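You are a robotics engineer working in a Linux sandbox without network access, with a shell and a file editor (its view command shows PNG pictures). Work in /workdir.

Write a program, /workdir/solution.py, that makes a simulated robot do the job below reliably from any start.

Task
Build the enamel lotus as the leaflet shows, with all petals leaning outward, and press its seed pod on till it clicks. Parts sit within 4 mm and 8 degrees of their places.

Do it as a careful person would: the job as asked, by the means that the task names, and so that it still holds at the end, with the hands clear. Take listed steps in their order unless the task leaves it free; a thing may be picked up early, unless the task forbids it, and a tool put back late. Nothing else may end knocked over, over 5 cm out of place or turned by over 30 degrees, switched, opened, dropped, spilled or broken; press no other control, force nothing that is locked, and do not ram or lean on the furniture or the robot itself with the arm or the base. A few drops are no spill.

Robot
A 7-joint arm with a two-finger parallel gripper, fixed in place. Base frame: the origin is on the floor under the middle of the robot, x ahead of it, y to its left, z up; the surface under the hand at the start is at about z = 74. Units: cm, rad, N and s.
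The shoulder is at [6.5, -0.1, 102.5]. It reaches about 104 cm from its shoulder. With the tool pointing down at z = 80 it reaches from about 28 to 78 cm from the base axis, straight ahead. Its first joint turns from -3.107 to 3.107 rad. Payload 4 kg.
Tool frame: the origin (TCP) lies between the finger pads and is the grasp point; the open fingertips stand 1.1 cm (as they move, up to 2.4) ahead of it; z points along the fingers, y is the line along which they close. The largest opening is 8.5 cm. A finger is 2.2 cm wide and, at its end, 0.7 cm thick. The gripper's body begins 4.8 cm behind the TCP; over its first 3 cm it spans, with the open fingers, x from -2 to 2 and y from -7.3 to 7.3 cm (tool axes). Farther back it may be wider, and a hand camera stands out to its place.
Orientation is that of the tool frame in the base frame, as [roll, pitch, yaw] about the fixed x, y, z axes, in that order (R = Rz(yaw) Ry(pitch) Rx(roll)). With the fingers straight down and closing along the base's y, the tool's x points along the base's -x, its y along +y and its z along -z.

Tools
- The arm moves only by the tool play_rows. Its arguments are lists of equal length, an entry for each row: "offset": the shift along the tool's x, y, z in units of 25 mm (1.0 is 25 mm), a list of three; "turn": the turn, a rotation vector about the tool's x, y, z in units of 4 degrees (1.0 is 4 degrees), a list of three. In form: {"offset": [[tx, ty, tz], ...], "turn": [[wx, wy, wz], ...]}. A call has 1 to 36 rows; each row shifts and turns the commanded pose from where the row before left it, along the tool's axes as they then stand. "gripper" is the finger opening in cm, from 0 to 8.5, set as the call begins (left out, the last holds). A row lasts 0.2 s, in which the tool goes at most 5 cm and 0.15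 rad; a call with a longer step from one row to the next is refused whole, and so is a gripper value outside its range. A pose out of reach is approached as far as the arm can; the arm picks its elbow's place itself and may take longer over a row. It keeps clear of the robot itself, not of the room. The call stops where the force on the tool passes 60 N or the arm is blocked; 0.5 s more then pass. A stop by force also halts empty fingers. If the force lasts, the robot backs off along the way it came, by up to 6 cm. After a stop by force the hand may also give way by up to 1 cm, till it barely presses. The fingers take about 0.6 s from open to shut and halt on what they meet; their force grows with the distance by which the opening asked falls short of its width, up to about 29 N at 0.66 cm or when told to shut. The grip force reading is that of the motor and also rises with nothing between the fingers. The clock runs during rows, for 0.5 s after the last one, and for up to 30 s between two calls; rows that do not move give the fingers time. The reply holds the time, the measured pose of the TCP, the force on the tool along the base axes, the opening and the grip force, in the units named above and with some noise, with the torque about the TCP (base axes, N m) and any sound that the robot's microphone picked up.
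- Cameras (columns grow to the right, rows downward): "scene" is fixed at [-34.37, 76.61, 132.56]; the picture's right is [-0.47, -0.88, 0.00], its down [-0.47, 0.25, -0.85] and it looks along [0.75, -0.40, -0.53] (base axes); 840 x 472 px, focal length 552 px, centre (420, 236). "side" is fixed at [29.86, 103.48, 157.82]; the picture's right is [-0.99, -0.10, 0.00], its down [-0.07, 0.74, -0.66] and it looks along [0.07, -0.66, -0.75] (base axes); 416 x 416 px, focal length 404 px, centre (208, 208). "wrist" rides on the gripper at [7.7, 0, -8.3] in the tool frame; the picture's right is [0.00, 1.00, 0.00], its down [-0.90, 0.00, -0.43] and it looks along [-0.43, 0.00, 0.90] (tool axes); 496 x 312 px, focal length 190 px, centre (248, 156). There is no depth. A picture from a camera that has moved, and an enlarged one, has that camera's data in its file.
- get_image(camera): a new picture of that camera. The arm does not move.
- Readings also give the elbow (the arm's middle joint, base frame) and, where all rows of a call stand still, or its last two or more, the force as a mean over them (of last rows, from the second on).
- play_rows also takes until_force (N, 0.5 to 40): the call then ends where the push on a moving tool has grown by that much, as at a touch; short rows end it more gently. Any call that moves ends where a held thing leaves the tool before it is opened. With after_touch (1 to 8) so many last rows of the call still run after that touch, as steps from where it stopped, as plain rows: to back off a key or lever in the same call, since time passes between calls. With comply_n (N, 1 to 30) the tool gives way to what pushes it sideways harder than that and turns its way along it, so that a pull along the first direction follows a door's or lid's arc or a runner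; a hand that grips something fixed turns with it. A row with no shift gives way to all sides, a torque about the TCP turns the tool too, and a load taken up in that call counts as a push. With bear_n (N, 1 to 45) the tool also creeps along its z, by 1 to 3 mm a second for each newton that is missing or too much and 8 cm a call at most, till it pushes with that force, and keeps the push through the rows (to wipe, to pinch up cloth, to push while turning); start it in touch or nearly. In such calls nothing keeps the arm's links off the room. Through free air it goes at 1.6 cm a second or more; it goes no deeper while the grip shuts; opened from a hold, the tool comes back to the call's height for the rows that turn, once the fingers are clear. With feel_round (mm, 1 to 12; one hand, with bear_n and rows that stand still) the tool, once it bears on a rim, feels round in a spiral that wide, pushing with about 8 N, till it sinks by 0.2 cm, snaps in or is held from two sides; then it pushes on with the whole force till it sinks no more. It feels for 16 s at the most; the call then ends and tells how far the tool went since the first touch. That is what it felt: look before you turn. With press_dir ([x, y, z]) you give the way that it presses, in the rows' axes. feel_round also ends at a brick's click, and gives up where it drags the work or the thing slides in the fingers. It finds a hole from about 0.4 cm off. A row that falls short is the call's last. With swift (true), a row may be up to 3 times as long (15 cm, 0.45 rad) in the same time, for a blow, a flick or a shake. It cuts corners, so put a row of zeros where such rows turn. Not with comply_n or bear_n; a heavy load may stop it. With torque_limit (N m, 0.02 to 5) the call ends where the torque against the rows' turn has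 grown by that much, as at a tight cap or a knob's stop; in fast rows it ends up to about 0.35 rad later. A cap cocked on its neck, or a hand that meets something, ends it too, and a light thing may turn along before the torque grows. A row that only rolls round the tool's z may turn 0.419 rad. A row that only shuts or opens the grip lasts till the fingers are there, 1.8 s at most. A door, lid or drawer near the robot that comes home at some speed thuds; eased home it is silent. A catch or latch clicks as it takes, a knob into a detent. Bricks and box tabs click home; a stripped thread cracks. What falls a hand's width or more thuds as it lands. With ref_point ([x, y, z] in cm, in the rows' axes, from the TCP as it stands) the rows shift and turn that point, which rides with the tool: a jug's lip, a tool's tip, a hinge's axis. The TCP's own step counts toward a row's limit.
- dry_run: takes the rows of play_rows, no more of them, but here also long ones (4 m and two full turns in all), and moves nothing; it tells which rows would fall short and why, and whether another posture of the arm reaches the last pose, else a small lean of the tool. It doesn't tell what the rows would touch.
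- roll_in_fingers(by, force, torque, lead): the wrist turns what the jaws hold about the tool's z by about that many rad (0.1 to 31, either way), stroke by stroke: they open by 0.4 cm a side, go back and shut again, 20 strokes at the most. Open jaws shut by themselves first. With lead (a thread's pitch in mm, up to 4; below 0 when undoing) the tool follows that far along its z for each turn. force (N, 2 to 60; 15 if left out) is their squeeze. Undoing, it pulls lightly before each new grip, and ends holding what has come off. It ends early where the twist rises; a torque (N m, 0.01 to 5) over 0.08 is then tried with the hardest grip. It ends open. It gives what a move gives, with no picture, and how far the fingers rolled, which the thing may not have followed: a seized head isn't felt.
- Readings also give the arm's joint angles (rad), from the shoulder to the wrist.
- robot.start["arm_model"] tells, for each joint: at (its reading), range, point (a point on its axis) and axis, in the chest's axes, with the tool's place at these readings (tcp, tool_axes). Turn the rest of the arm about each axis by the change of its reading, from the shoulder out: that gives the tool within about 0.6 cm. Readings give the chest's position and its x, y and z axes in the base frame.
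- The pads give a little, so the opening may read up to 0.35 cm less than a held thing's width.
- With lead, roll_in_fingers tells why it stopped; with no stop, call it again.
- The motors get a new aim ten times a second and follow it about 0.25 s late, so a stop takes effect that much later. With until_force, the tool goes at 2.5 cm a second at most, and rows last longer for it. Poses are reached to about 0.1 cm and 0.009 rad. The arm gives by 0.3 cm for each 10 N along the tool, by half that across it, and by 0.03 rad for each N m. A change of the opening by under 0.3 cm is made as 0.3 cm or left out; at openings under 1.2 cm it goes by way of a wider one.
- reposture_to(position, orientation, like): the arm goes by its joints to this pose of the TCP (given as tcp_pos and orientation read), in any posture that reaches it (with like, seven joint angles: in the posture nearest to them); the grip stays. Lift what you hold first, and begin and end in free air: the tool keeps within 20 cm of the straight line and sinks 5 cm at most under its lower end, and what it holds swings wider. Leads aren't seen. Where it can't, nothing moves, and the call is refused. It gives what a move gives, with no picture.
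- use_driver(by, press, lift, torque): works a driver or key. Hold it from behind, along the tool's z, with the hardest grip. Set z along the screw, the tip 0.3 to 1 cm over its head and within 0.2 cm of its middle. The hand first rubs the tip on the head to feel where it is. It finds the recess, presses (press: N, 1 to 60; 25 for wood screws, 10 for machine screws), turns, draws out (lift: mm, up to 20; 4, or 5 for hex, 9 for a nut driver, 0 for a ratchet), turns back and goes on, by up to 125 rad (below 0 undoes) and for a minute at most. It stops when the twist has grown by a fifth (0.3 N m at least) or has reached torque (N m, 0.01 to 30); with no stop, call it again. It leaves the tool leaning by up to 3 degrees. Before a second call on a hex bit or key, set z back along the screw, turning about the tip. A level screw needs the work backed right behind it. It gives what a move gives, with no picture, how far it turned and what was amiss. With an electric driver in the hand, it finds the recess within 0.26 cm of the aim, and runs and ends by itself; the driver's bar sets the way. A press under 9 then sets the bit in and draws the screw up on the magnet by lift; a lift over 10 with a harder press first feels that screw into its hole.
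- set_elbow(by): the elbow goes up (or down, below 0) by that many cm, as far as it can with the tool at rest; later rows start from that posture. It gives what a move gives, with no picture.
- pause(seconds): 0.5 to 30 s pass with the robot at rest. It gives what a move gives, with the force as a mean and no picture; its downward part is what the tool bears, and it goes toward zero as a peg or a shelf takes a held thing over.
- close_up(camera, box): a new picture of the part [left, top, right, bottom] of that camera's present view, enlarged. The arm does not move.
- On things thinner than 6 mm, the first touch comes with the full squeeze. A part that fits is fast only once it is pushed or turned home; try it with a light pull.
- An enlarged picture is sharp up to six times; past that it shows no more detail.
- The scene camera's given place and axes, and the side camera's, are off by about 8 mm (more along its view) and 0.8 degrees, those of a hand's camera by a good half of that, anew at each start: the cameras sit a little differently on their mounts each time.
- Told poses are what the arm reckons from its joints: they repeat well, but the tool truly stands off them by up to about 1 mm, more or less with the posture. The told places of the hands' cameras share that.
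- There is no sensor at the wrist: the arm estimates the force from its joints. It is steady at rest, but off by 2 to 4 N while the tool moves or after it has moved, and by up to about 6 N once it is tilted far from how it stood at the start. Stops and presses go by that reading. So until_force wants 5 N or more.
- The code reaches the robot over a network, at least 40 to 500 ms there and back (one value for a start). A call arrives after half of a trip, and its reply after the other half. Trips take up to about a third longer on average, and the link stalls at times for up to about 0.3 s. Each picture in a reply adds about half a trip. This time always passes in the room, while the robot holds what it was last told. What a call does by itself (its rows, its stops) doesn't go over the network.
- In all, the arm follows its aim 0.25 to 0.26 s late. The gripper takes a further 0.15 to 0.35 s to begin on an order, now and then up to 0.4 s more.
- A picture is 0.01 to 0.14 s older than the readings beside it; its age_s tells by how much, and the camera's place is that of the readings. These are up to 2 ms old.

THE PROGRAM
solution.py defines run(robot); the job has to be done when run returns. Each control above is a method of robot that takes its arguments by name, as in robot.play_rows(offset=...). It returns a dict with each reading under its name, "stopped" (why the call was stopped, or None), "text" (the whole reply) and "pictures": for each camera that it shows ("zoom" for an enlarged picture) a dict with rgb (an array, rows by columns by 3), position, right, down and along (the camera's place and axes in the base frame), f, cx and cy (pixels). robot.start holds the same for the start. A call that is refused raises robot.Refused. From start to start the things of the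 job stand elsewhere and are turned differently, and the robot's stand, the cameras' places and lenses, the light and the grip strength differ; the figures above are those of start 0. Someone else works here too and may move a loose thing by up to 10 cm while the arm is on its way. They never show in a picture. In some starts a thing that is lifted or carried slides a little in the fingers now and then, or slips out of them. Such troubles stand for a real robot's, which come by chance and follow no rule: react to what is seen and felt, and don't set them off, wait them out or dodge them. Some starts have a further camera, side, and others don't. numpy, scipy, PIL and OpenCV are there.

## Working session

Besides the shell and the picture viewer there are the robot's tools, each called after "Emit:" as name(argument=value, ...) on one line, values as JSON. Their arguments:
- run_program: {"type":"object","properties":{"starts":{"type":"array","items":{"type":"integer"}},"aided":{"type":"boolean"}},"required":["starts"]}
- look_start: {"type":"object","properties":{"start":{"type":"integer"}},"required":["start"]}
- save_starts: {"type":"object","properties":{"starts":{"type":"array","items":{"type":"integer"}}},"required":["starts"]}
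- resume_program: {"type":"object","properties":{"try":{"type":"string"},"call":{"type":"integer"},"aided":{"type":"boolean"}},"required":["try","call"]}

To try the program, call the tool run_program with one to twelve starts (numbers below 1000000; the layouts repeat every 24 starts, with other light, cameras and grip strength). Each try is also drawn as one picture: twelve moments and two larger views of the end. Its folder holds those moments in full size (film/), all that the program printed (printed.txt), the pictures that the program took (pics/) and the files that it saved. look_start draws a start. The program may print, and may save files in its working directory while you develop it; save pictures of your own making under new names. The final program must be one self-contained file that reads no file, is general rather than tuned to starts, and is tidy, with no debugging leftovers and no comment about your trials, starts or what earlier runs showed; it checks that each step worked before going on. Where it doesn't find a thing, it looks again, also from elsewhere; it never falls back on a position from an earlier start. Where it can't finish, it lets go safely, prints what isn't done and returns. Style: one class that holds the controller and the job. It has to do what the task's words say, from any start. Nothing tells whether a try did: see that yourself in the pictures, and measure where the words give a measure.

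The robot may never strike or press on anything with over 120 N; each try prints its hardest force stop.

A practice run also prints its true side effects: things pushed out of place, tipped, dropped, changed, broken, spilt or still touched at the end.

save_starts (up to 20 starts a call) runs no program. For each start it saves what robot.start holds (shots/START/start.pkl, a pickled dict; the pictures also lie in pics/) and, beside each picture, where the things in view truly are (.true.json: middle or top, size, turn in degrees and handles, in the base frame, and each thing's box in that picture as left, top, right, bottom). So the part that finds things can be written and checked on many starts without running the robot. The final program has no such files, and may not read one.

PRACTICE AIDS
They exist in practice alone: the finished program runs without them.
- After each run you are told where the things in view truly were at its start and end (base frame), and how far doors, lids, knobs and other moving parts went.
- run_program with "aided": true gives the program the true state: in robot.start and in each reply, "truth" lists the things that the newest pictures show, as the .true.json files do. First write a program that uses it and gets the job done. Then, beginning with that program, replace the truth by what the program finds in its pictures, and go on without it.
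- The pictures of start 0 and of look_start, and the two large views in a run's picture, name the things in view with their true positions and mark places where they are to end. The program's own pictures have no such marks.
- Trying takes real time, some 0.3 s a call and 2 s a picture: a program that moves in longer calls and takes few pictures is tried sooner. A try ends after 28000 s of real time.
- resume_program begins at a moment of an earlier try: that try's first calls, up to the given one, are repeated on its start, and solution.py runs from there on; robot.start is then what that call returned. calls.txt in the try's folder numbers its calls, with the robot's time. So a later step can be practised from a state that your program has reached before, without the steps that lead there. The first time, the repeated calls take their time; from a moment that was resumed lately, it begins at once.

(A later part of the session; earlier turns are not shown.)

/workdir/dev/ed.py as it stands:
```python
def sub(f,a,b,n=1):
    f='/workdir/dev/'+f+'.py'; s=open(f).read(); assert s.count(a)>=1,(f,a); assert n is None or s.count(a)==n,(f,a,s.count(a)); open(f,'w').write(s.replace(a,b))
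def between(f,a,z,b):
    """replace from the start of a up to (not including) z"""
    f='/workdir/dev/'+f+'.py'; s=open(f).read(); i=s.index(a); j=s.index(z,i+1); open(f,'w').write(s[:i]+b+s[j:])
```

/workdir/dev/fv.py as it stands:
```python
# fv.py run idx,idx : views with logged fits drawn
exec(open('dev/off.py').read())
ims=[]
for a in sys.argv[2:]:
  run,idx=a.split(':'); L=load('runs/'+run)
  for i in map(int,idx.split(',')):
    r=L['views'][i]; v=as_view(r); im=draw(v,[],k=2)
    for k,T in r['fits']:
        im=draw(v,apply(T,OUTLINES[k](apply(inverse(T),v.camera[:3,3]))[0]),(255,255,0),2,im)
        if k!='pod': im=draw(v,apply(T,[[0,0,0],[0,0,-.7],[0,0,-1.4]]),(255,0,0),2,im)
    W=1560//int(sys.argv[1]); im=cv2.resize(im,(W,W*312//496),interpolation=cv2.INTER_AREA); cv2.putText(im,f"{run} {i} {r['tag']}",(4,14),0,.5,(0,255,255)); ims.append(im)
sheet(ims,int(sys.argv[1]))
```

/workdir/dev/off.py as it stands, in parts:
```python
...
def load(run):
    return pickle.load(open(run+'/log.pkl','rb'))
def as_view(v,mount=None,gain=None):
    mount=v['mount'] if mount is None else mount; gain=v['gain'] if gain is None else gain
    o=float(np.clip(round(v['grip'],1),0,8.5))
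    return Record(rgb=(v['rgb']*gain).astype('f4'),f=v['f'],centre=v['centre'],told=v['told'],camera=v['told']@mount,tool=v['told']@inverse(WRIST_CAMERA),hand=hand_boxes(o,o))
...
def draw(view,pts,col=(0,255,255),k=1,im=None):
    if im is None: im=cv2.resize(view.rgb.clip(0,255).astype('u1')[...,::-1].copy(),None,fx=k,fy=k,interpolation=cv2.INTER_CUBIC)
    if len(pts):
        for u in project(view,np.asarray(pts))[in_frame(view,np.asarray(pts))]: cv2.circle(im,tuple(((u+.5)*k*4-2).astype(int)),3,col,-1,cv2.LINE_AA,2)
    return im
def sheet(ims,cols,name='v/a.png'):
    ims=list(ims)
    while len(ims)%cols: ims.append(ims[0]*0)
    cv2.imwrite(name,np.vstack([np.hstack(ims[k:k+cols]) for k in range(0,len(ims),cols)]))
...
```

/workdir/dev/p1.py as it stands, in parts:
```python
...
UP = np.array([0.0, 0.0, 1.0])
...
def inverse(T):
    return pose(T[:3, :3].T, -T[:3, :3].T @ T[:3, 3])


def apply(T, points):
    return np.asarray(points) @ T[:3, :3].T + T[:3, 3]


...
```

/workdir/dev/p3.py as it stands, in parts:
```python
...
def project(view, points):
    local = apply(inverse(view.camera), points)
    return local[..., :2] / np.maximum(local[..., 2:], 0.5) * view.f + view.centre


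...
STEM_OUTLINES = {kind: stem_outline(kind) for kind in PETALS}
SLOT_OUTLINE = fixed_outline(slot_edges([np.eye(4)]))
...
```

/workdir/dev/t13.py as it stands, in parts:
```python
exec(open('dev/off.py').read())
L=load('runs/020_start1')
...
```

Emit:
run_program(starts=[0,1,3,7,11,8], aided=true)

```text
start 0: the program ran to its end; ended at 1627 s after 891 calls; force stops 0; side effects: none; picture: runs/021_start0/film.png
truly, at the start (base frame, cm): lotus stand middle [38.8, 32.6, 78.5], turned 101.0 degrees; large petal middle [11.4, 58.5, 74.8], turned -51.0 degrees; large petal middle [33.6, 54.7, 75.2], turned 83.0 degrees; large petal middle [24.3, 48.7, 76.0], turned 20.0 degrees; large petal middle [21.9, 68.0, 75.0], turned -135.0 degrees; large petal middle [27.5, 73.0, 74.5], turned -126.0 degrees; small petal middle [60.0, 13.8, 79.1], turned 46.0 degrees; small petal middle [55.2, 11.5, 75.8], turned 15.0 degrees; small petal middle [64.3, 1.0, 74.7], turned 89.0 degrees; small petal middle [59.5, 7.9, 75.6], turned 11.0 degrees; small petal middle [87.0, 9.1, 74.5], turned -133.0 degrees; seed pod middle [73.4, 21.4, 76.4], turned -140.0 degrees; large petal board middle [26.6, 56.8, 75.2], turned -60.0 degrees
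truly, at the end (base frame, cm): lotus stand middle [38.8, 32.6, 78.5], turned 101.0 degrees; large petal middle [42.4, 26.4, 83.7], turned -61.0 degrees; large petal middle [39.7, 39.7, 83.7], turned 83.0 degrees; large petal middle [32.4, 35.6, 83.7], turned 155.0 degrees; large petal middle [34.0, 27.3, 83.7], turned -133.0 degrees; large petal middle [45.8, 34.0, 83.7], turned 11.0 degrees; small petal middle [42.4, 31.0, 84.4], turned -25.0 degrees; small petal middle [36.9, 36.0, 84.4], turned 119.0 degrees; small petal middle [41.5, 35.5, 84.4], turned 47.0 degrees; small petal middle [38.4, 28.7, 84.4], turned -97.0 degrees; small petal middle [35.0, 31.9, 84.4], turned -169.0 degrees; seed pod middle [38.8, 32.6, 84.1], turned -85.0 degrees; small petal board middle [71.3, 13.1, 75.2], turned -44.0 degrees; lotus leaflet middle [75.5, 48.3, 87.3], turned -54.0 degrees
The lotus is built and its pod has clicked.
e e lS lTc e lS lTc e lS lTc e lS lTc e lS i sS sS sR sS sTc e sR sS sTc e sR sS i pE pS i flower 11 real 978

start 1: the program ran to its end; ended at 1995 s after 1201 calls; force stops 0; side effects: none; picture: runs/021_start1/film.png
truly, at the start (base frame, cm): lotus stand middle [50.4, 27.8, 78.5], turned 94.0 degrees; large petal middle [12.7, 57.5, 74.3], turned -148.0 degrees; large petal middle [25.7, 48.9, 76.1], turned 108.0 degrees; large petal middle [42.3, 60.0, 74.8], turned 101.0 degrees; large petal middle [20.9, 67.2, 74.7], turned 106.0 degrees; large petal middle [35.2, 48.5, 75.0], turned 144.0 degrees; small petal middle [57.0, 14.4, 75.3], turned -85.0 degrees; small petal middle [70.7, 27.6, 75.3], turned 123.0 degrees; small petal middle [64.4, 4.8, 75.8], turned 74.0 degrees; small petal middle [73.7, 9.7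, 76.0], turned -72.0 degrees; small petal middle [79.0, 19.1, 75.3], turned -138.0 degrees; seed pod middle [84.3, 11.3, 76.4], turned -60.0 degrees
truly, at the end (base frame, cm): lotus stand middle [50.7, 28.8, 78.5], turned 85.0 degrees; large petal middle [52.3, 21.9, 83.7], turned -77.0 degrees; large petal middle [45.4, 33.6, 83.7], turned 139.0 degrees; large petal middle [44.6, 25.1, 83.7], turned -149.0 degrees; large petal middle [53.6, 35.4, 83.7], turned 67.0 degrees; large petal middle [57.8, 28.1, 83.7], turned -5.0 degrees; small petal middle [49.3, 25.2, 84.4], turned -113.0 degrees; small petal middle [54.1, 30.8, 84.4], turned 31.0 degrees; small petal middle [53.7, 26.3, 84.4], turned -41.0 degrees; small petal middle [46.8, 29.2, 84.4], turned 175.0 degrees; small petal middle [49.9, 32.7, 84.4], turned 103.0 degrees; seed pod middle [13.7, 57.2, 75.5], turned -138.0 degrees; large petal board middle [29.4, 53.7, 75.2], turned -36.0 degrees
Setback: the fingers did not close on the large petal.
Setback: the rack is not where it was.
Setback: the fingers did not close on the small petal.
Setback: the hand did not get where it was sent.
Setback: the hand did not get where it was sent.
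STOP
e e lS lS lS lR lS e ! 0 DRAG e lS i sS ! sT e sR sS sRxxx sS e ! sRxxxxxx ! sT e sR sS 0 DRAG e sTc e sR sS i DRAG e i DRAG e i DRAG e FOLLOW_STAND i pE ! e flower 10 real 1248

start 3: the program ran to its end; ended at 2736 s after 1489 calls; force stops 0; side effects: none; picture: runs/021_start3/film.png
truly, at the start (base frame, cm): lotus stand middle [42.1, 26.5, 78.5], turned 57.0 degrees; large petal middle [34.5, 54.8, 75.0], turned -122.0 degrees; large petal middle [21.8, 65.5, 75.2], turned -30.0 degrees; large petal middle [24.9, 43.5, 75.2], turned -165.0 degrees; large petal middle [8.3, 54.9, 75.2], turned -55.0 degrees; large petal middle [29.5, 60.5, 74.7], turned 54.0 degrees; small petal middle [64.6, 28.7, 75.2], turned -34.0 degrees; small petal middle [62.4, 22.0, 76.2], turned 164.0 degrees; small petal middle [49.2, 10.0, 74.6], turned -28.0 degrees; small petal middle [77.9, 16.5, 74.5], turned -37.0 degrees; small petal middle [66.4, 17.7, 76.1], turned 27.0 degrees; seed pod middle [68.7, 3.6, 76.4], turned -18.0 degrees; small petal board middle [63.8, 12.9, 75.2], turned -57.0 degrees
truly, at the end (base frame, cm): lotus stand middle [42.1, 26.5, 78.5], turned 57.0 degrees; large petal middle [47.6, 31.0, 83.7], turned 39.0 degrees; large petal middle [48.1, 22.7, 83.7], turned -33.0 degrees; large petal middle [40.3, 19.6, 83.7], turned -105.0 degrees; large petal middle [35.0, 26.1, 83.7], turned -177.0 degrees; large petal middle [39.5, 33.2, 83.7], turned 111.0 degrees; small petal middle [38.8, 28.6, 84.4], turned 147.0 degrees; small petal middle [43.1, 30.3, 84.4], turned 75.0 degrees; small petal middle [39.1, 24.0, 84.4], turned -141.0 degrees; small petal middle [46.0, 26.7, 84.4], turned 3.0 degrees; small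 petal middle [43.6, 22.9, 84.4], turned -69.0 degrees; seed pod middle [42.1, 26.5, 84.1], turned 125.0 degrees; small petal board middle [63.7, 12.9, 75.2], turned -57.0 degrees
Setback: the arm was stopped on its way.
Setback: the tab does not find its slot.
Setback: the tab does not find its slot.
Setback: the arm was stopped on its way.
Setback: the fingers did not close on the seed pod.
Setback: the arm was stopped on its way.
The lotus is built and its pod has clicked.
e e lS lS lS lS lTc e ! e lS i sS sT e sRxxxxxxxx ! sT e sRx sS sTc e sRxxxxxxxx ! sT e sR ! e i sRxx sS 0 DRAG e sT e sRx sS 0 DRAG e sTc e sRxx sS i pE e ! ! e pE pS i flower 11 real 1627

start 7: the program ran to its end; ended at 1904 s after 1023 calls; force stops 0; side effects: none; picture: runs/021_start7/film.png
truly, at the start (base frame, cm): lotus stand middle [35.6, 36.3, 78.5], turned -104.0 degrees; large petal middle [26.2, 70.9, 74.7], turned 14.0 degrees; large petal middle [33.6, 58.3, 75.0], turned 102.0 degrees; large petal middle [20.2, 55.3, 75.2], turned -10.0 degrees; large petal middle [8.7, 63.8, 74.8], turned -170.0 degrees; large petal middle [4.6, 54.2, 74.4], turned -46.0 degrees; small petal middle [61.9, -6.3, 74.5], turned -158.0 degrees; small petal middle [60.2, 0.8, 75.4], turned 153.0 degrees; small petal middle [70.6, 23.0, 75.3], turned 164.0 degrees; small petal middle [61.3, 26.8, 75.0], turned -105.0 degrees; small petal middle [70.0, 4.2, 75.3], turned 139.0 degrees; seed pod middle [76.3, 12.3, 76.4], turned 149.0 degrees
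truly, at the end (base frame, cm): lotus stand middle [35.7, 36.3, 78.5], turned -104.0 degrees; large petal middle [42.3, 38.9, 83.7], turned 22.0 degrees; large petal middle [40.3, 30.8, 83.7], turned -50.0 degrees; large petal middle [28.8, 38.0, 83.7], turned 166.0 degrees; large petal middle [35.2, 43.4, 83.7], turned 94.0 degrees; large petal middle [31.9, 30.2, 83.7], turned -122.0 degrees; small petal middle [33.2, 39.3, 84.4], turned 130.0 degrees; small petal middle [35.9, 32.4, 84.4], turned -86.0 degrees; small petal middle [39.5, 35.3, 84.4], turned -14.0 degrees; small petal middle [32.0, 34.8, 84.4], turned -158.0 degrees; small petal middle [37.8, 39.6, 84.4], turned 58.0 degrees; seed pod middle [35.7, 36.3, 84.1], turned -132.0 degrees; lotus leaflet middle [68.8, 50.6, 87.3], turned -52.0 degrees; small petal board middle [64.7, 12.4, 75.2], turned -45.0 degrees
Setback: the fingers did not close on the large petal.
Setback: the fingers did not close on the large petal.
The lotus is built and its pod has clicked.
e e lS lS lT e lS lTc e lSx e ! e ! lTc e lS i sS sS sR sS sTc e sRx sS 0 DRAG e sTc e sR sS i pT e pE pS i flower 11 real 1106

start 11: the program ran to its end; ended at 2029 s after 1062 calls; force stops 0; side effects: none; picture: runs/021_start11/film.png
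truly, at the start (base frame, cm): lotus stand middle [41.9, 43.5, 78.5], turned -104.0 degrees; large petal middle [8.4, 68.0, 75.2], turned -58.0 degrees; large petal middle [20.7, 74.9, 75.2], turned -47.0 degrees; large petal middle [21.0, 44.2, 74.3], turned -138.0 degrees; large petal middle [24.6, 59.6, 75.2], turned -123.0 degrees; large petal middle [32.1, 67.5, 75.0], turned -108.0 degrees; small petal middle [63.1, 34.0, 75.3], turned -77.0 degrees; small petal middle [57.8, 6.7, 74.5], turned 145.0 degrees; small petal middle [67.8, 14.1, 75.4], turned 146.0 degrees; small petal middle [73.3, 8.7, 74.7], turned 180.0 degrees; small petal middle [69.0, 29.7, 75.4], turned 179.0 degrees; seed pod middle [73.7, 24.2, 76.4], turned 166.0 degrees
truly, at the end (base frame, cm): lotus stand middle [41.9, 43.5, 78.5], turned -104.0 degrees; large petal middle [46.5, 38.1, 83.7], turned -50.0 degrees; large petal middle [38.1, 37.5, 83.7], turned -122.0 degrees; large petal middle [48.5, 46.2, 83.7], turned 22.0 degrees; large petal middle [35.0, 45.3, 83.7], turned 166.0 degrees; large petal middle [41.4, 50.7, 83.7], turned 94.0 degrees; small petal middle [61.8, 33.0, 75.3], turned -87.0 degrees; small petal middle [39.4, 46.6, 84.4], turned 130.0 degrees; small petal middle [44.0, 46.8, 84.4], turned 58.0 degrees; small petal middle [38.3, 42.1, 84.4], turned -158.0 degrees; small petal middle [57.2, 23.2, 75.4], turned -66.0 degrees; seed pod middle [73.7, 24.2, 76.4], turned 166.0 degrees; small petal board middle [65.2, 19.6, 75.2], turned -45.0 degrees; lotus leaflet middle [63.4, 58.4, 87.3], turned -49.0 degrees
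Setback: the arm was stopped on its way.
Setback: the hand did not get where it was sent.
Setback: the stand is not where it was.
Setback: the arm was stopped on its way.
Setback: the hand did not get where it was sent.
Setback: the fingers did not close on the small petal.
STOP
e e lS lS lS lS ! e i lTc e lTc e lTc e ! e lTc e lTc e lTc e ! ! e i e lTc e ! e lTc e lS i sS e ! sTc e sTc e 0 DRAG e sR sSx 0 DRAG e sR sS 0 DRAG e flower 8 real 1195

start 8: the program ran to its end; ended at 1943 s after 920 calls; force stops 0; side effects: none; picture: runs/021_start8/film.png
truly, at the start (base frame, cm): lotus stand middle [47.2, 14.1, 78.5], turned 94.0 degrees; large petal middle [71.1, 47.5, 75.2], turned 91.0 degrees; large petal middle [61.2, 33.8, 75.0], turned 85.0 degrees; large petal middle [59.6, 52.7, 76.5], turned -32.0 degrees; large petal middle [45.8, 44.2, 74.7], turned -159.0 degrees; large petal middle [46.3, 33.3, 74.4], turned 98.0 degrees; small petal middle [68.4, -33.8, 74.6], turned 44.0 degrees; small petal middle [68.4, -21.4, 75.4], turned -94.0 degrees; small petal middle [72.0, -16.8, 74.6], turned 117.0 degrees; small petal middle [63.7, -12.8, 76.1], turned 14.0 degrees; small petal middle [46.4, -31.4, 75.1], turned 114.0 degrees; seed pod middle [52.1, -22.4, 76.4], turned 115.0 degrees; large petal board middle [59.6, 43.4, 75.2], turned -89.0 degrees
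truly, at the end (base frame, cm): lotus stand middle [47.2, 14.1, 78.5], turned 94.0 degrees; large petal middle [41.7, 9.6, 83.7], turned -140.0 degrees; large petal middle [49.9, 7.5, 83.7], turned -68.0 degrees; large petal middle [54.3, 14.6, 83.7], turned 4.0 degrees; large petal middle [49.0, 21.0, 83.7], turned 76.0 degrees; large petal middle [41.2, 17.9, 83.7], turned 148.0 degrees; small petal middle [43.3, 13.9, 84.4], turned -176.0 degrees; small petal middle [45.7, 17.8, 84.4], turned 112.0 degrees; small petal middle [50.5, 12.0, 84.4], turned -32.0 degrees; small petal middle [46.2, 10.3, 84.4], turned -104.0 degrees; small petal middle [50.2, 16.6, 84.4], turned 40.0 degrees; seed pod middle [47.2, 14.1, 84.1], turned -133.0 degrees; small petal board middle [58.2, -19.0, 75.2], turned -96.0 degrees; lotus leaflet middle [86.3, 11.7, 87.3], turned -85.0 degrees
Setback: the part in the fingers can't be made out.
Setback: the part in the fingers can't be made out.
Setback: the part in the fingers can't be made out.
Setback: the part in the fingers can't be made out.
The lotus is built and its pod has clicked.
e e lS lS lS lS lT ! ! ! ! PUT_AWAY e lS i sS sR sS sTc e sR sS sTc e sR sS 0 DRAG e sR sS i PUT_AWAY e pE ? e pS i flower 11 real 1143
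```

```bash
cd /workdir; f(){ grep -v "seated\|gripper': 0.0\|until_force': 8\|route\|renew True\|replan"; }; awk '$1>=1440' runs/021_start1/notes.txt | f | grep -v "held n\|push\|slot\|goal\|play" | cut -c1-170; echo; grep -n "insert small rack" runs/021_start3/notes.txt runs/021_start1/notes.txt runs/021_start7/notes.txt| cut -c1-150;  grep -m1 -A24 "insert small rack" runs/021_start3/notes.txt | f | cut -c1-150
```

```text
1444 v203 examine [33.49 49.08 75.24] 8 p0.61 s0.96 flower 9
1444 v203 plan small [33.49 49.07 75.14] -> rack shut 4.2 worth 0.54 -0.09 tilt 1 grip [-3.53  0.    1.79] [180. -70.   0.]
1474 v207 insert small rack 0 [30.25 54.88 76.5 ] [ 0.   0.  54.1] tilt 69
1492 v211 plan small [31.17 56.19 79.89] -> stand shut 4.2 worth 0.53 0.53 tilt 0 grip [ 2.   -0.    4.72] [180.   0. 180.]
1531 v215 insert small stand ('small', 3) [49.8  25.27 81.8 ] [   0.     0.  -107.4] tilt 2
1574 v223 inspect_flower p0.61 l0.66 flower 9
1574 v223 plan large [44.66 23.11 84.24] -> stand shut 5.3 worth 0.74 -0.76 tilt 13 grip [ 1.95 -0.    4.38] [-180.   10. -180.]
1574 v223 drag [44.66 23.11 85.17] [-0.71 -0.71  0.  ]
1601 v224   OFF False [ 0.05  0.05 -1.5 ] 0.006 [ 0.5   0.5  -0.02  1.89  0.01  0.75  0.02] []
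1604 v224   OFF True [-0.14 -0.21 -0.4 ] 0.007 [ 0.5   0.39 -0.02  1.79  0.01  0.96  0.02] []
1626 v227 examine [43.42 21.87 85.17] 9 p0.61 l0.66 flower 9
1656 v230 inspect_flower p0.61 l0.71 l0.69 l0.64 l0.65 l0.67 flower 5
1656 v230 plan large [57.78 28.32 84.29] -> stand shut 5.3 worth 0.74 -0.76 tilt 13 grip [1.95 0.   4.38] [-180.   10. -180.]
1656 v230 drag [57.78 28.32 85.24] [0.97 0.26 0.  ]
1687 v231   OFF False [-0.05  0.   -1.6 ] 0.002 [ 0.48  0.91 -0.01  1.04  0.    1.2   0.02] []
1689 v231   OFF True [-0.19 -0.13 -0.34] 0.005 [ 0.48  0.88 -0.01  1.01  0.01  1.26  0.01] []
1691 v231   OFF True [ 0.18 -0.05  0.1 ] 0.007 [ 0.48  0.85 -0.01  0.93  0.01  1.37  0.01] []
1712 v234 examine [59.47 28.77 85.24] 9 p0.61 l0.71 l0.69 l0.64 l0.65 l0.67 flower 5
1742 v237 inspect_flower p0.61 l0.70 l0.64 l0.67 l0.66 l0.62 flower 5
1742 v237 plan large [57.72 28.59 84.25] -> stand shut 5.3 worth 0.74 -0.76 tilt 13 grip [1.95 0.   4.38] [-180.   10. -180.]
1742 v237 drag [57.72 28.59 85.18] [ 0.87 -0.5   0.  ]
1771 v238   OFF False [ 0.01  0.28 -1.25] 0.006 [ 0.45  0.87 -0.01  1.11  0.    1.15  0.05] []
1773 v238   OFF True [-0.27 -0.07 -0.48] 0.013 [ 0.45  0.85 -0.01  1.07  0.    1.23  0.04] []
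1775 v238   OFF True [ 0.29 -0.16  0.1 ] 0.010 [ 0.45  0.81 -0.01  1.    0.01  1.33  0.05] []
1796 v241 examine [59.24 27.71 85.18] 9 p0.61 l0.70 l0.64 l0.67 l0.66 l0.62 flower 5
1825 v244 follow_stand
1887 v250 inspect_flower p0.61 flower 10
1887 v250 plan pod [83.97 11.22 76.46] -> end shut 3.2 worth 0.72 0.18 tilt 29 grip [2.64 0.   3.34] [180.  50.   0.]
1922 v252 set_down pod end None [10.88 60.43 74.  ] [   0.    0. -150.] tilt 49
1935 v254 plan pod [10.88 60.43 76.6 ] -> stand shut 3.2 worth 0.50 0.50 tilt 0 grip [0.   0.   5.31] [180.   0.   0.]
1968 v255 SETBACK the hand did not get where it was sent
1995 v258 examine [10.93 60.46 90.37] 16 p0.60 flower 10

runs/021_start3/notes.txt:155:876 v96 insert small rack 0 [13.21 58.96 76.58] [ 0.   0.  49.3] tilt 58
runs/021_start3/notes.txt:214:1090 v130 insert small rack 1 [60.99  0.84 76.58] [ 0.   0.  32.9] tilt 59
runs/021_start3/notes.txt:263:1320 v154 insert small rack 1 [60.97  0.85 76.58] [ 0.   0.  32.9] tilt 59
runs/021_start3/notes.txt:322:1518 v188 insert small rack 0 [ 6.82 51.46 76.58] [ 0.   0.  49.7] tilt 71
runs/021_start3/notes.txt:357:1701 v204 insert small rack 1 [61.    0.86 76.58] [ 0.   0.  32.8] tilt 61
runs/021_start3/notes.txt:422:1966 v238 insert small rack 0 [ 6.79 51.4  76.58] [ 0.   0.  49.9] tilt 70
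runs/021_start3/notes.txt:480:2225 v266 insert small rack 1 [56.41  8.14 76.58] [ 0.   0.  32.8] tilt 42
runs/021_start1/notes.txt:170:772 v106 insert small rack 0 [30.28 55.   76.5 ] [ 0.   0.  54.5] tilt 70
runs/021_start1/notes.txt:203:894 v123 insert small rack 0 [30.31 55.05 76.5 ] [ 0.   0.  54.3] tilt 65
runs/021_start1/notes.txt:265:1078 v153 insert small rack 0 [30.26 54.89 76.5 ] [ 0.   0.  53.9] tilt 57
runs/021_start1/notes.txt:316:1241 v182 insert small rack 0 [30.27 54.88 76.5 ] [ 0.   0.  53.9] tilt 69
runs/021_start1/notes.txt:368:1474 v207 insert small rack 0 [30.25 54.88 76.5 ] [ 0.   0.  54.1] tilt 69
runs/021_start7/notes.txt:188:1064 v115 insert small rack 0 [ 8.77 57.3  76.52] [ 0.   0.  50.9] tilt 69
runs/021_start7/notes.txt:230:1282 v136 insert small rack 0 [ 8.75 57.21 76.52] [ 0.  0. 51.] tilt 70
runs/021_start7/notes.txt:287:1548 v164 insert small rack 1 [58.68  6.34 76.52] [ 0.   0.  44.9] tilt 70
876 v96 insert small rack 0 [13.21 58.96 76.58] [ 0.   0.  49.3] tilt 58
880 v97   held n3 0.86 tab moved [ 0.01 -0.   -0.03] turn [-0.   0.3 -0. ] vs rough [-0.01  0.03  0.03] err [0. 0. 0.]
883 v98   held n3 0.85 tab moved [ 0.01  0.   -0.03] turn [-0.2 -0.3 -0.1] vs rough [-0.    0.03  0.01] err [0. 0. 0.]
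883 v98   slot [-0.09 -0.06]
887 v98   play {'until_force': 6} stop: stopped in row 9: the force on the tool changed by as much as was asked; th F [0.6, -0.1, 1.6] w 4.12 z 82.15
888 v99   push 0.8 reached 0.09
892 v100   held n1 0.90 tab moved [ 0.07  0.   -0.32] turn [-0.3  4.1 -0.1] vs rough [ 0.02  0.03 -0.11] err [0. 0. 0.]
896 v101   held n2 0.88 tab moved [ 0.01 -0.01 -0.03] turn [0.6 1.  0.1] vs rough [ 0.03  0.03 -0.12] err [0. 0. 0.]
896 v101   slot [-0.02  0.07]
899 v101   play {'until_force': 6} stop: stopped in row 7: the force on the tool changed by as much as was asked; th F [1.6, 0.9, 2.6] w 4.12 z 82.12
900 v102   push 0.8 reached 0.01
905 v103   held n1 0.89 tab moved [ 0.03 -0.01 -0.11] turn [ 0.3  1.  -0.1] vs rough [ 0.06  0.01 -0.23] err [ 0.02  0.   -0.07]
908 v104   held n2 0.88 tab moved [-0.06 -0.    0.19] turn [ 1.6 -6.6  1.6] vs rough [ 0.01  0.02 -0.09] err [ 0.02  0.   -0.07]
908 v104   slot [-0.04 -0.03]
911 v104   play {'until_force': 6} stop: stopped in row 7: the force on the tool changed by as much as was asked; th F [1.8, 2.2, 1.5] w 4.12 z 82.13
912 v105   push 0.8 reached 0.02
917 v106   held n1 0.89 tab moved [ 0.04  0.01 -0.16] turn [-2.6  5.9 -1.6] vs rough [ 0.04  0.02 -0.17] err [ 0.03  0.   -0.11]
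920 v107   held n2 0.88 tab moved [ 0.02 -0.   -0.08] turn [0.5 0.9 0.1] vs rough [ 0.06  0.02 -0.22] err [ 0.03  0.   -0.11]
920 v107   slot [0.07 0.02]
923 v107   play {'until_force': 6} stop: stopped in row 7: the force on the tool changed by as much as was asked; th F [1.5, -0.2, 1.6] w 4.12 z 82.04
925 v108   push 0.8 reached 0.02
929 v109   held n1 0.90 tab moved [-0.04  0.    0.09] turn [-0.5 -0.4 -0.2] vs rough [-0.01  0.03  0.01] err [ 0.01  0.   -0.05]
932 v110   held n2 0.89 tab moved [ 0.06 -0.01 -0.19] turn [1.3 1.7 0.2] vs rough [ 0.03  0.03 -0.15] err [ 0.01  0.   -0.05]
932 v110   slot [-0.18  0.  ]
936 v110   play {'until_force': 6} stop: stopped in row 8: the force on the tool changed by as much as was asked; th F [1.9, -0.8, 1.8] w 4.12 z 82.01
```

```bash
cd /workdir; export OMP_NUM_THREADS=1; awk '$1>=1531 && $1<=1660' runs/021_start1/notes.txt | grep "seated\|goal" | cut -c1-120 | head -34; cat > dev/ov.py <<'E'
# ov.py run:idx,idx ... : crops round the tab with stem outline (cyan) and goal slot (magenta, if logged)
exec(open('dev/off.py').read())
ims=[]
for a in sys.argv[1:]:
  run,idx=a.split(':'); L=load('runs/'+run)
  for i in map(int,idx.split(',')):
    r=L['views'][i]; v=as_view(r); k,T=r['fits'][-1]
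    c=project(v,apply(T,-1.2*UP)); sc=v.f/np.linalg.norm(v.camera[:3,3]-T[:3,3]); K=max(1,int(round(75/sc)))
    im=draw(v,apply(T,STEM_OUTLINES[k](apply(inverse(T),v.camera[:3,3]))[0])[::2],(255,255,0),K)
    if r.get('goal') is not None: im=draw(v,apply(r['goal'],SLOT_OUTLINE(0)[0]),(255,0,255),K,im)
    c=(c*K).astype(int); im=cv2.copyMakeBorder(im,195,195,195,195,0); im=im[c[1]:c[1]+390,c[0]:c[0]+390].copy(); cv2.putText(im,f"{run} {i}",(4,14),0,.5,(0,255,255)); ims.append(im)
sheet(ims,4)
E
python dev/ov.py 021_start3:97,98,99,101,102,105,108,111 021_start3:156,157,160,163
```

```text
1551 v220   seated ('small', 3) True 0.96 [-0.16 -0.04  0.37] [-0.1 -1.3  1.3]
1574 v223   seated ('large', 0) True 0.71 [0.02 0.19 0.08] [-0.3  0.3  3.7]
1574 v223   seated ('large', 1) True 0.66 [-0.07  0.21  0.05] [0.  0.8 2.4]
1574 v223   seated ('large', 2) True 0.69 [-0.11  0.27  0.06] [0.1 0.9 2.4]
1574 v223   seated ('large', 3) False 0.66 [-0.03  0.3   0.07] [0.4 0.3 3. ]
1574 v223   seated ('large', 4) True 0.63 [0.08 0.22 0.05] [ 1.3 -0.5  3.1]
1574 v223   seated ('small', 0) True 0.77 [-0.11  0.06  0.03] [0.2 2.3 3.8]
1574 v223   seated ('small', 1) True 0.86 [-0.04  0.1  -0.04] [0.1 0.9 3.3]
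1574 v223   seated ('small', 2) True 0.74 [-0.09  0.15  0.02] [-0.1  1.   2.7]
1574 v223   seated ('small', 3) True 0.70 [-0.11  0.17  0.01] [0.4 0.4 2.4]
1574 v223   seated ('small', 4) True 0.70 [-0.05  0.12  0.03] [-0.4  2.2  2.8]
1656 v230   seated ('large', 0) False 0.71 [0.05 0.23 0.11] [1.1 0.1 4.4]
1656 v230   seated ('large', 1) False 0.64 [-0.06  0.29  0.02] [0.4 0.9 3.7]
1656 v230   seated ('large', 2) False 0.67 [-0.13  0.31  0.09] [0.5 0.7 3.4]
1656 v230   seated ('large', 4) False 0.69 [0.05 0.33 0.08] [-0.2 -0.4  3.3]
1656 v230   seated ('small', 0) True 0.73 [-0.08  0.09  0.04] [0.1 2.1 4.4]
1656 v230   seated ('small', 1) True 0.85 [-0.07  0.16  0.01] [0.1 0.9 3.8]
1656 v230   seated ('small', 2) True 0.76 [-0.13  0.2   0.02] [0.5 1.7 3.8]
1656 v230   seated ('small', 3) True 0.69 [-0.14  0.24  0.05] [0.7 2.8 5.4]
1656 v230   seated ('small', 4) True 0.76 [-0.11  0.14  0.09] [0.  2.6 5.1]
```

View /workdir/v/a.png

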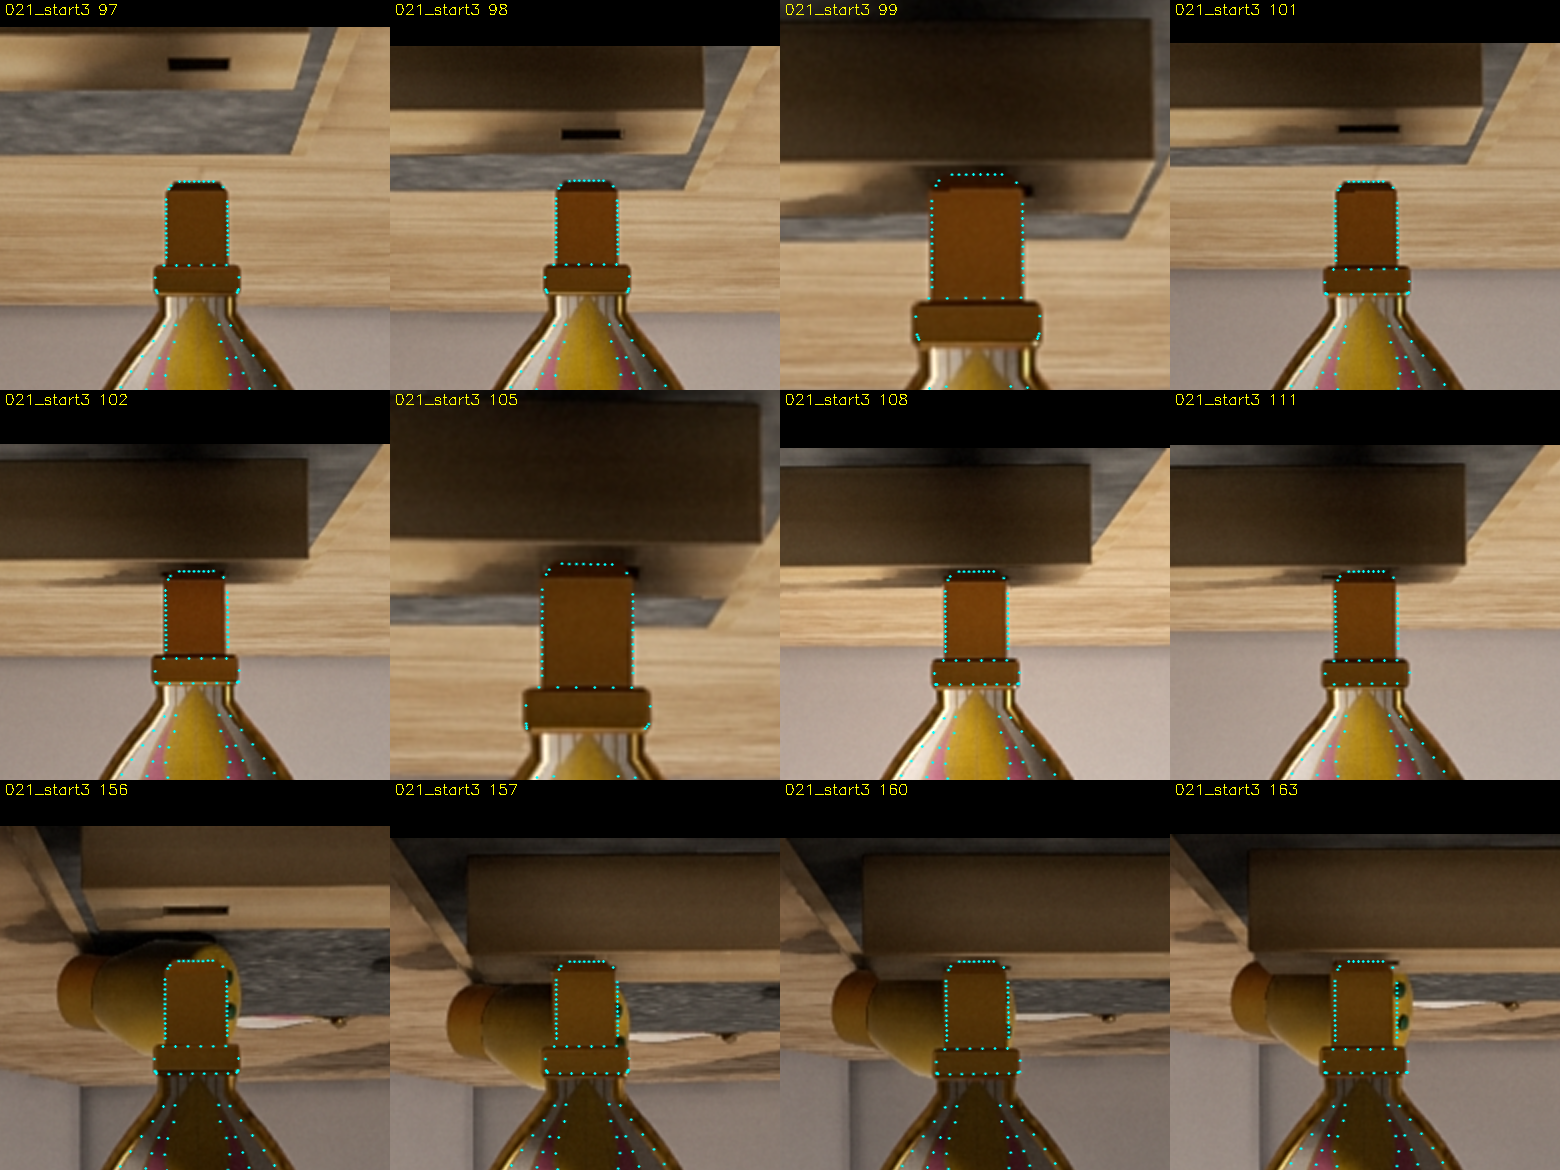

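```bash
cd /workdir; ls dev runs | head -100; wc -l dev/p?.py dev/c?.py dev/dbg.py
```

```text
dev:
D0.npy
base.py
c1.py
c2.py
c2_old.txt
c3.py
c3_old.txt
cal.py
dbg.py
e1.py
e2.py
e3.py
e4.py
e5.py
e6.py
e7.py
e8.py
ed.py
f1.py
fitmodel.py
fitpod.py
fv.py
mk.sh
model_L.pkl
model_S.pkl
off.py
ov.py
ov2.py
p1.py
p2.py
p3.py
p3_old.py
p4.py
p5.py
p6.py
parts.pkl
podfirst.py
sh.py
shapes.txt
show.py
t1.py
t10.py
t11.py
t12.py
t13.py
t14.py
t15.py
t2.py
t3.py
t4.py
t5.py
t6.py
t7.py
t8.py
t9.py

runs:
002_start1
003_start0
004_start0
005_start0
006_start0
007_start0
008_start0
009_start0
010_start0
010_start19
010_start4
011_start0
011_start12
011_start13
011_start19
011_start4
011_start8
012_start13
013_start13
014_start0
014_start1
014_start12
014_start13
014_start17
014_start19
014_start2
014_start4
014_start5
014_start6
014_start8
014_start9
015_start0
015_start1
015_start2
015_start3
015_start4
015_start5
015_start6
015_start7
015_start8
015_start9
016_start10
   188 dev/p1.py
   158 dev/p2.py
   333 dev/p3.py
   125 dev/p4.py
   151 dev/p5.py
    71 dev/p6.py
   282 dev/c1.py
   234 dev/c2.py
   472 dev/c3.py
    95 dev/dbg.py
  2109 total
```

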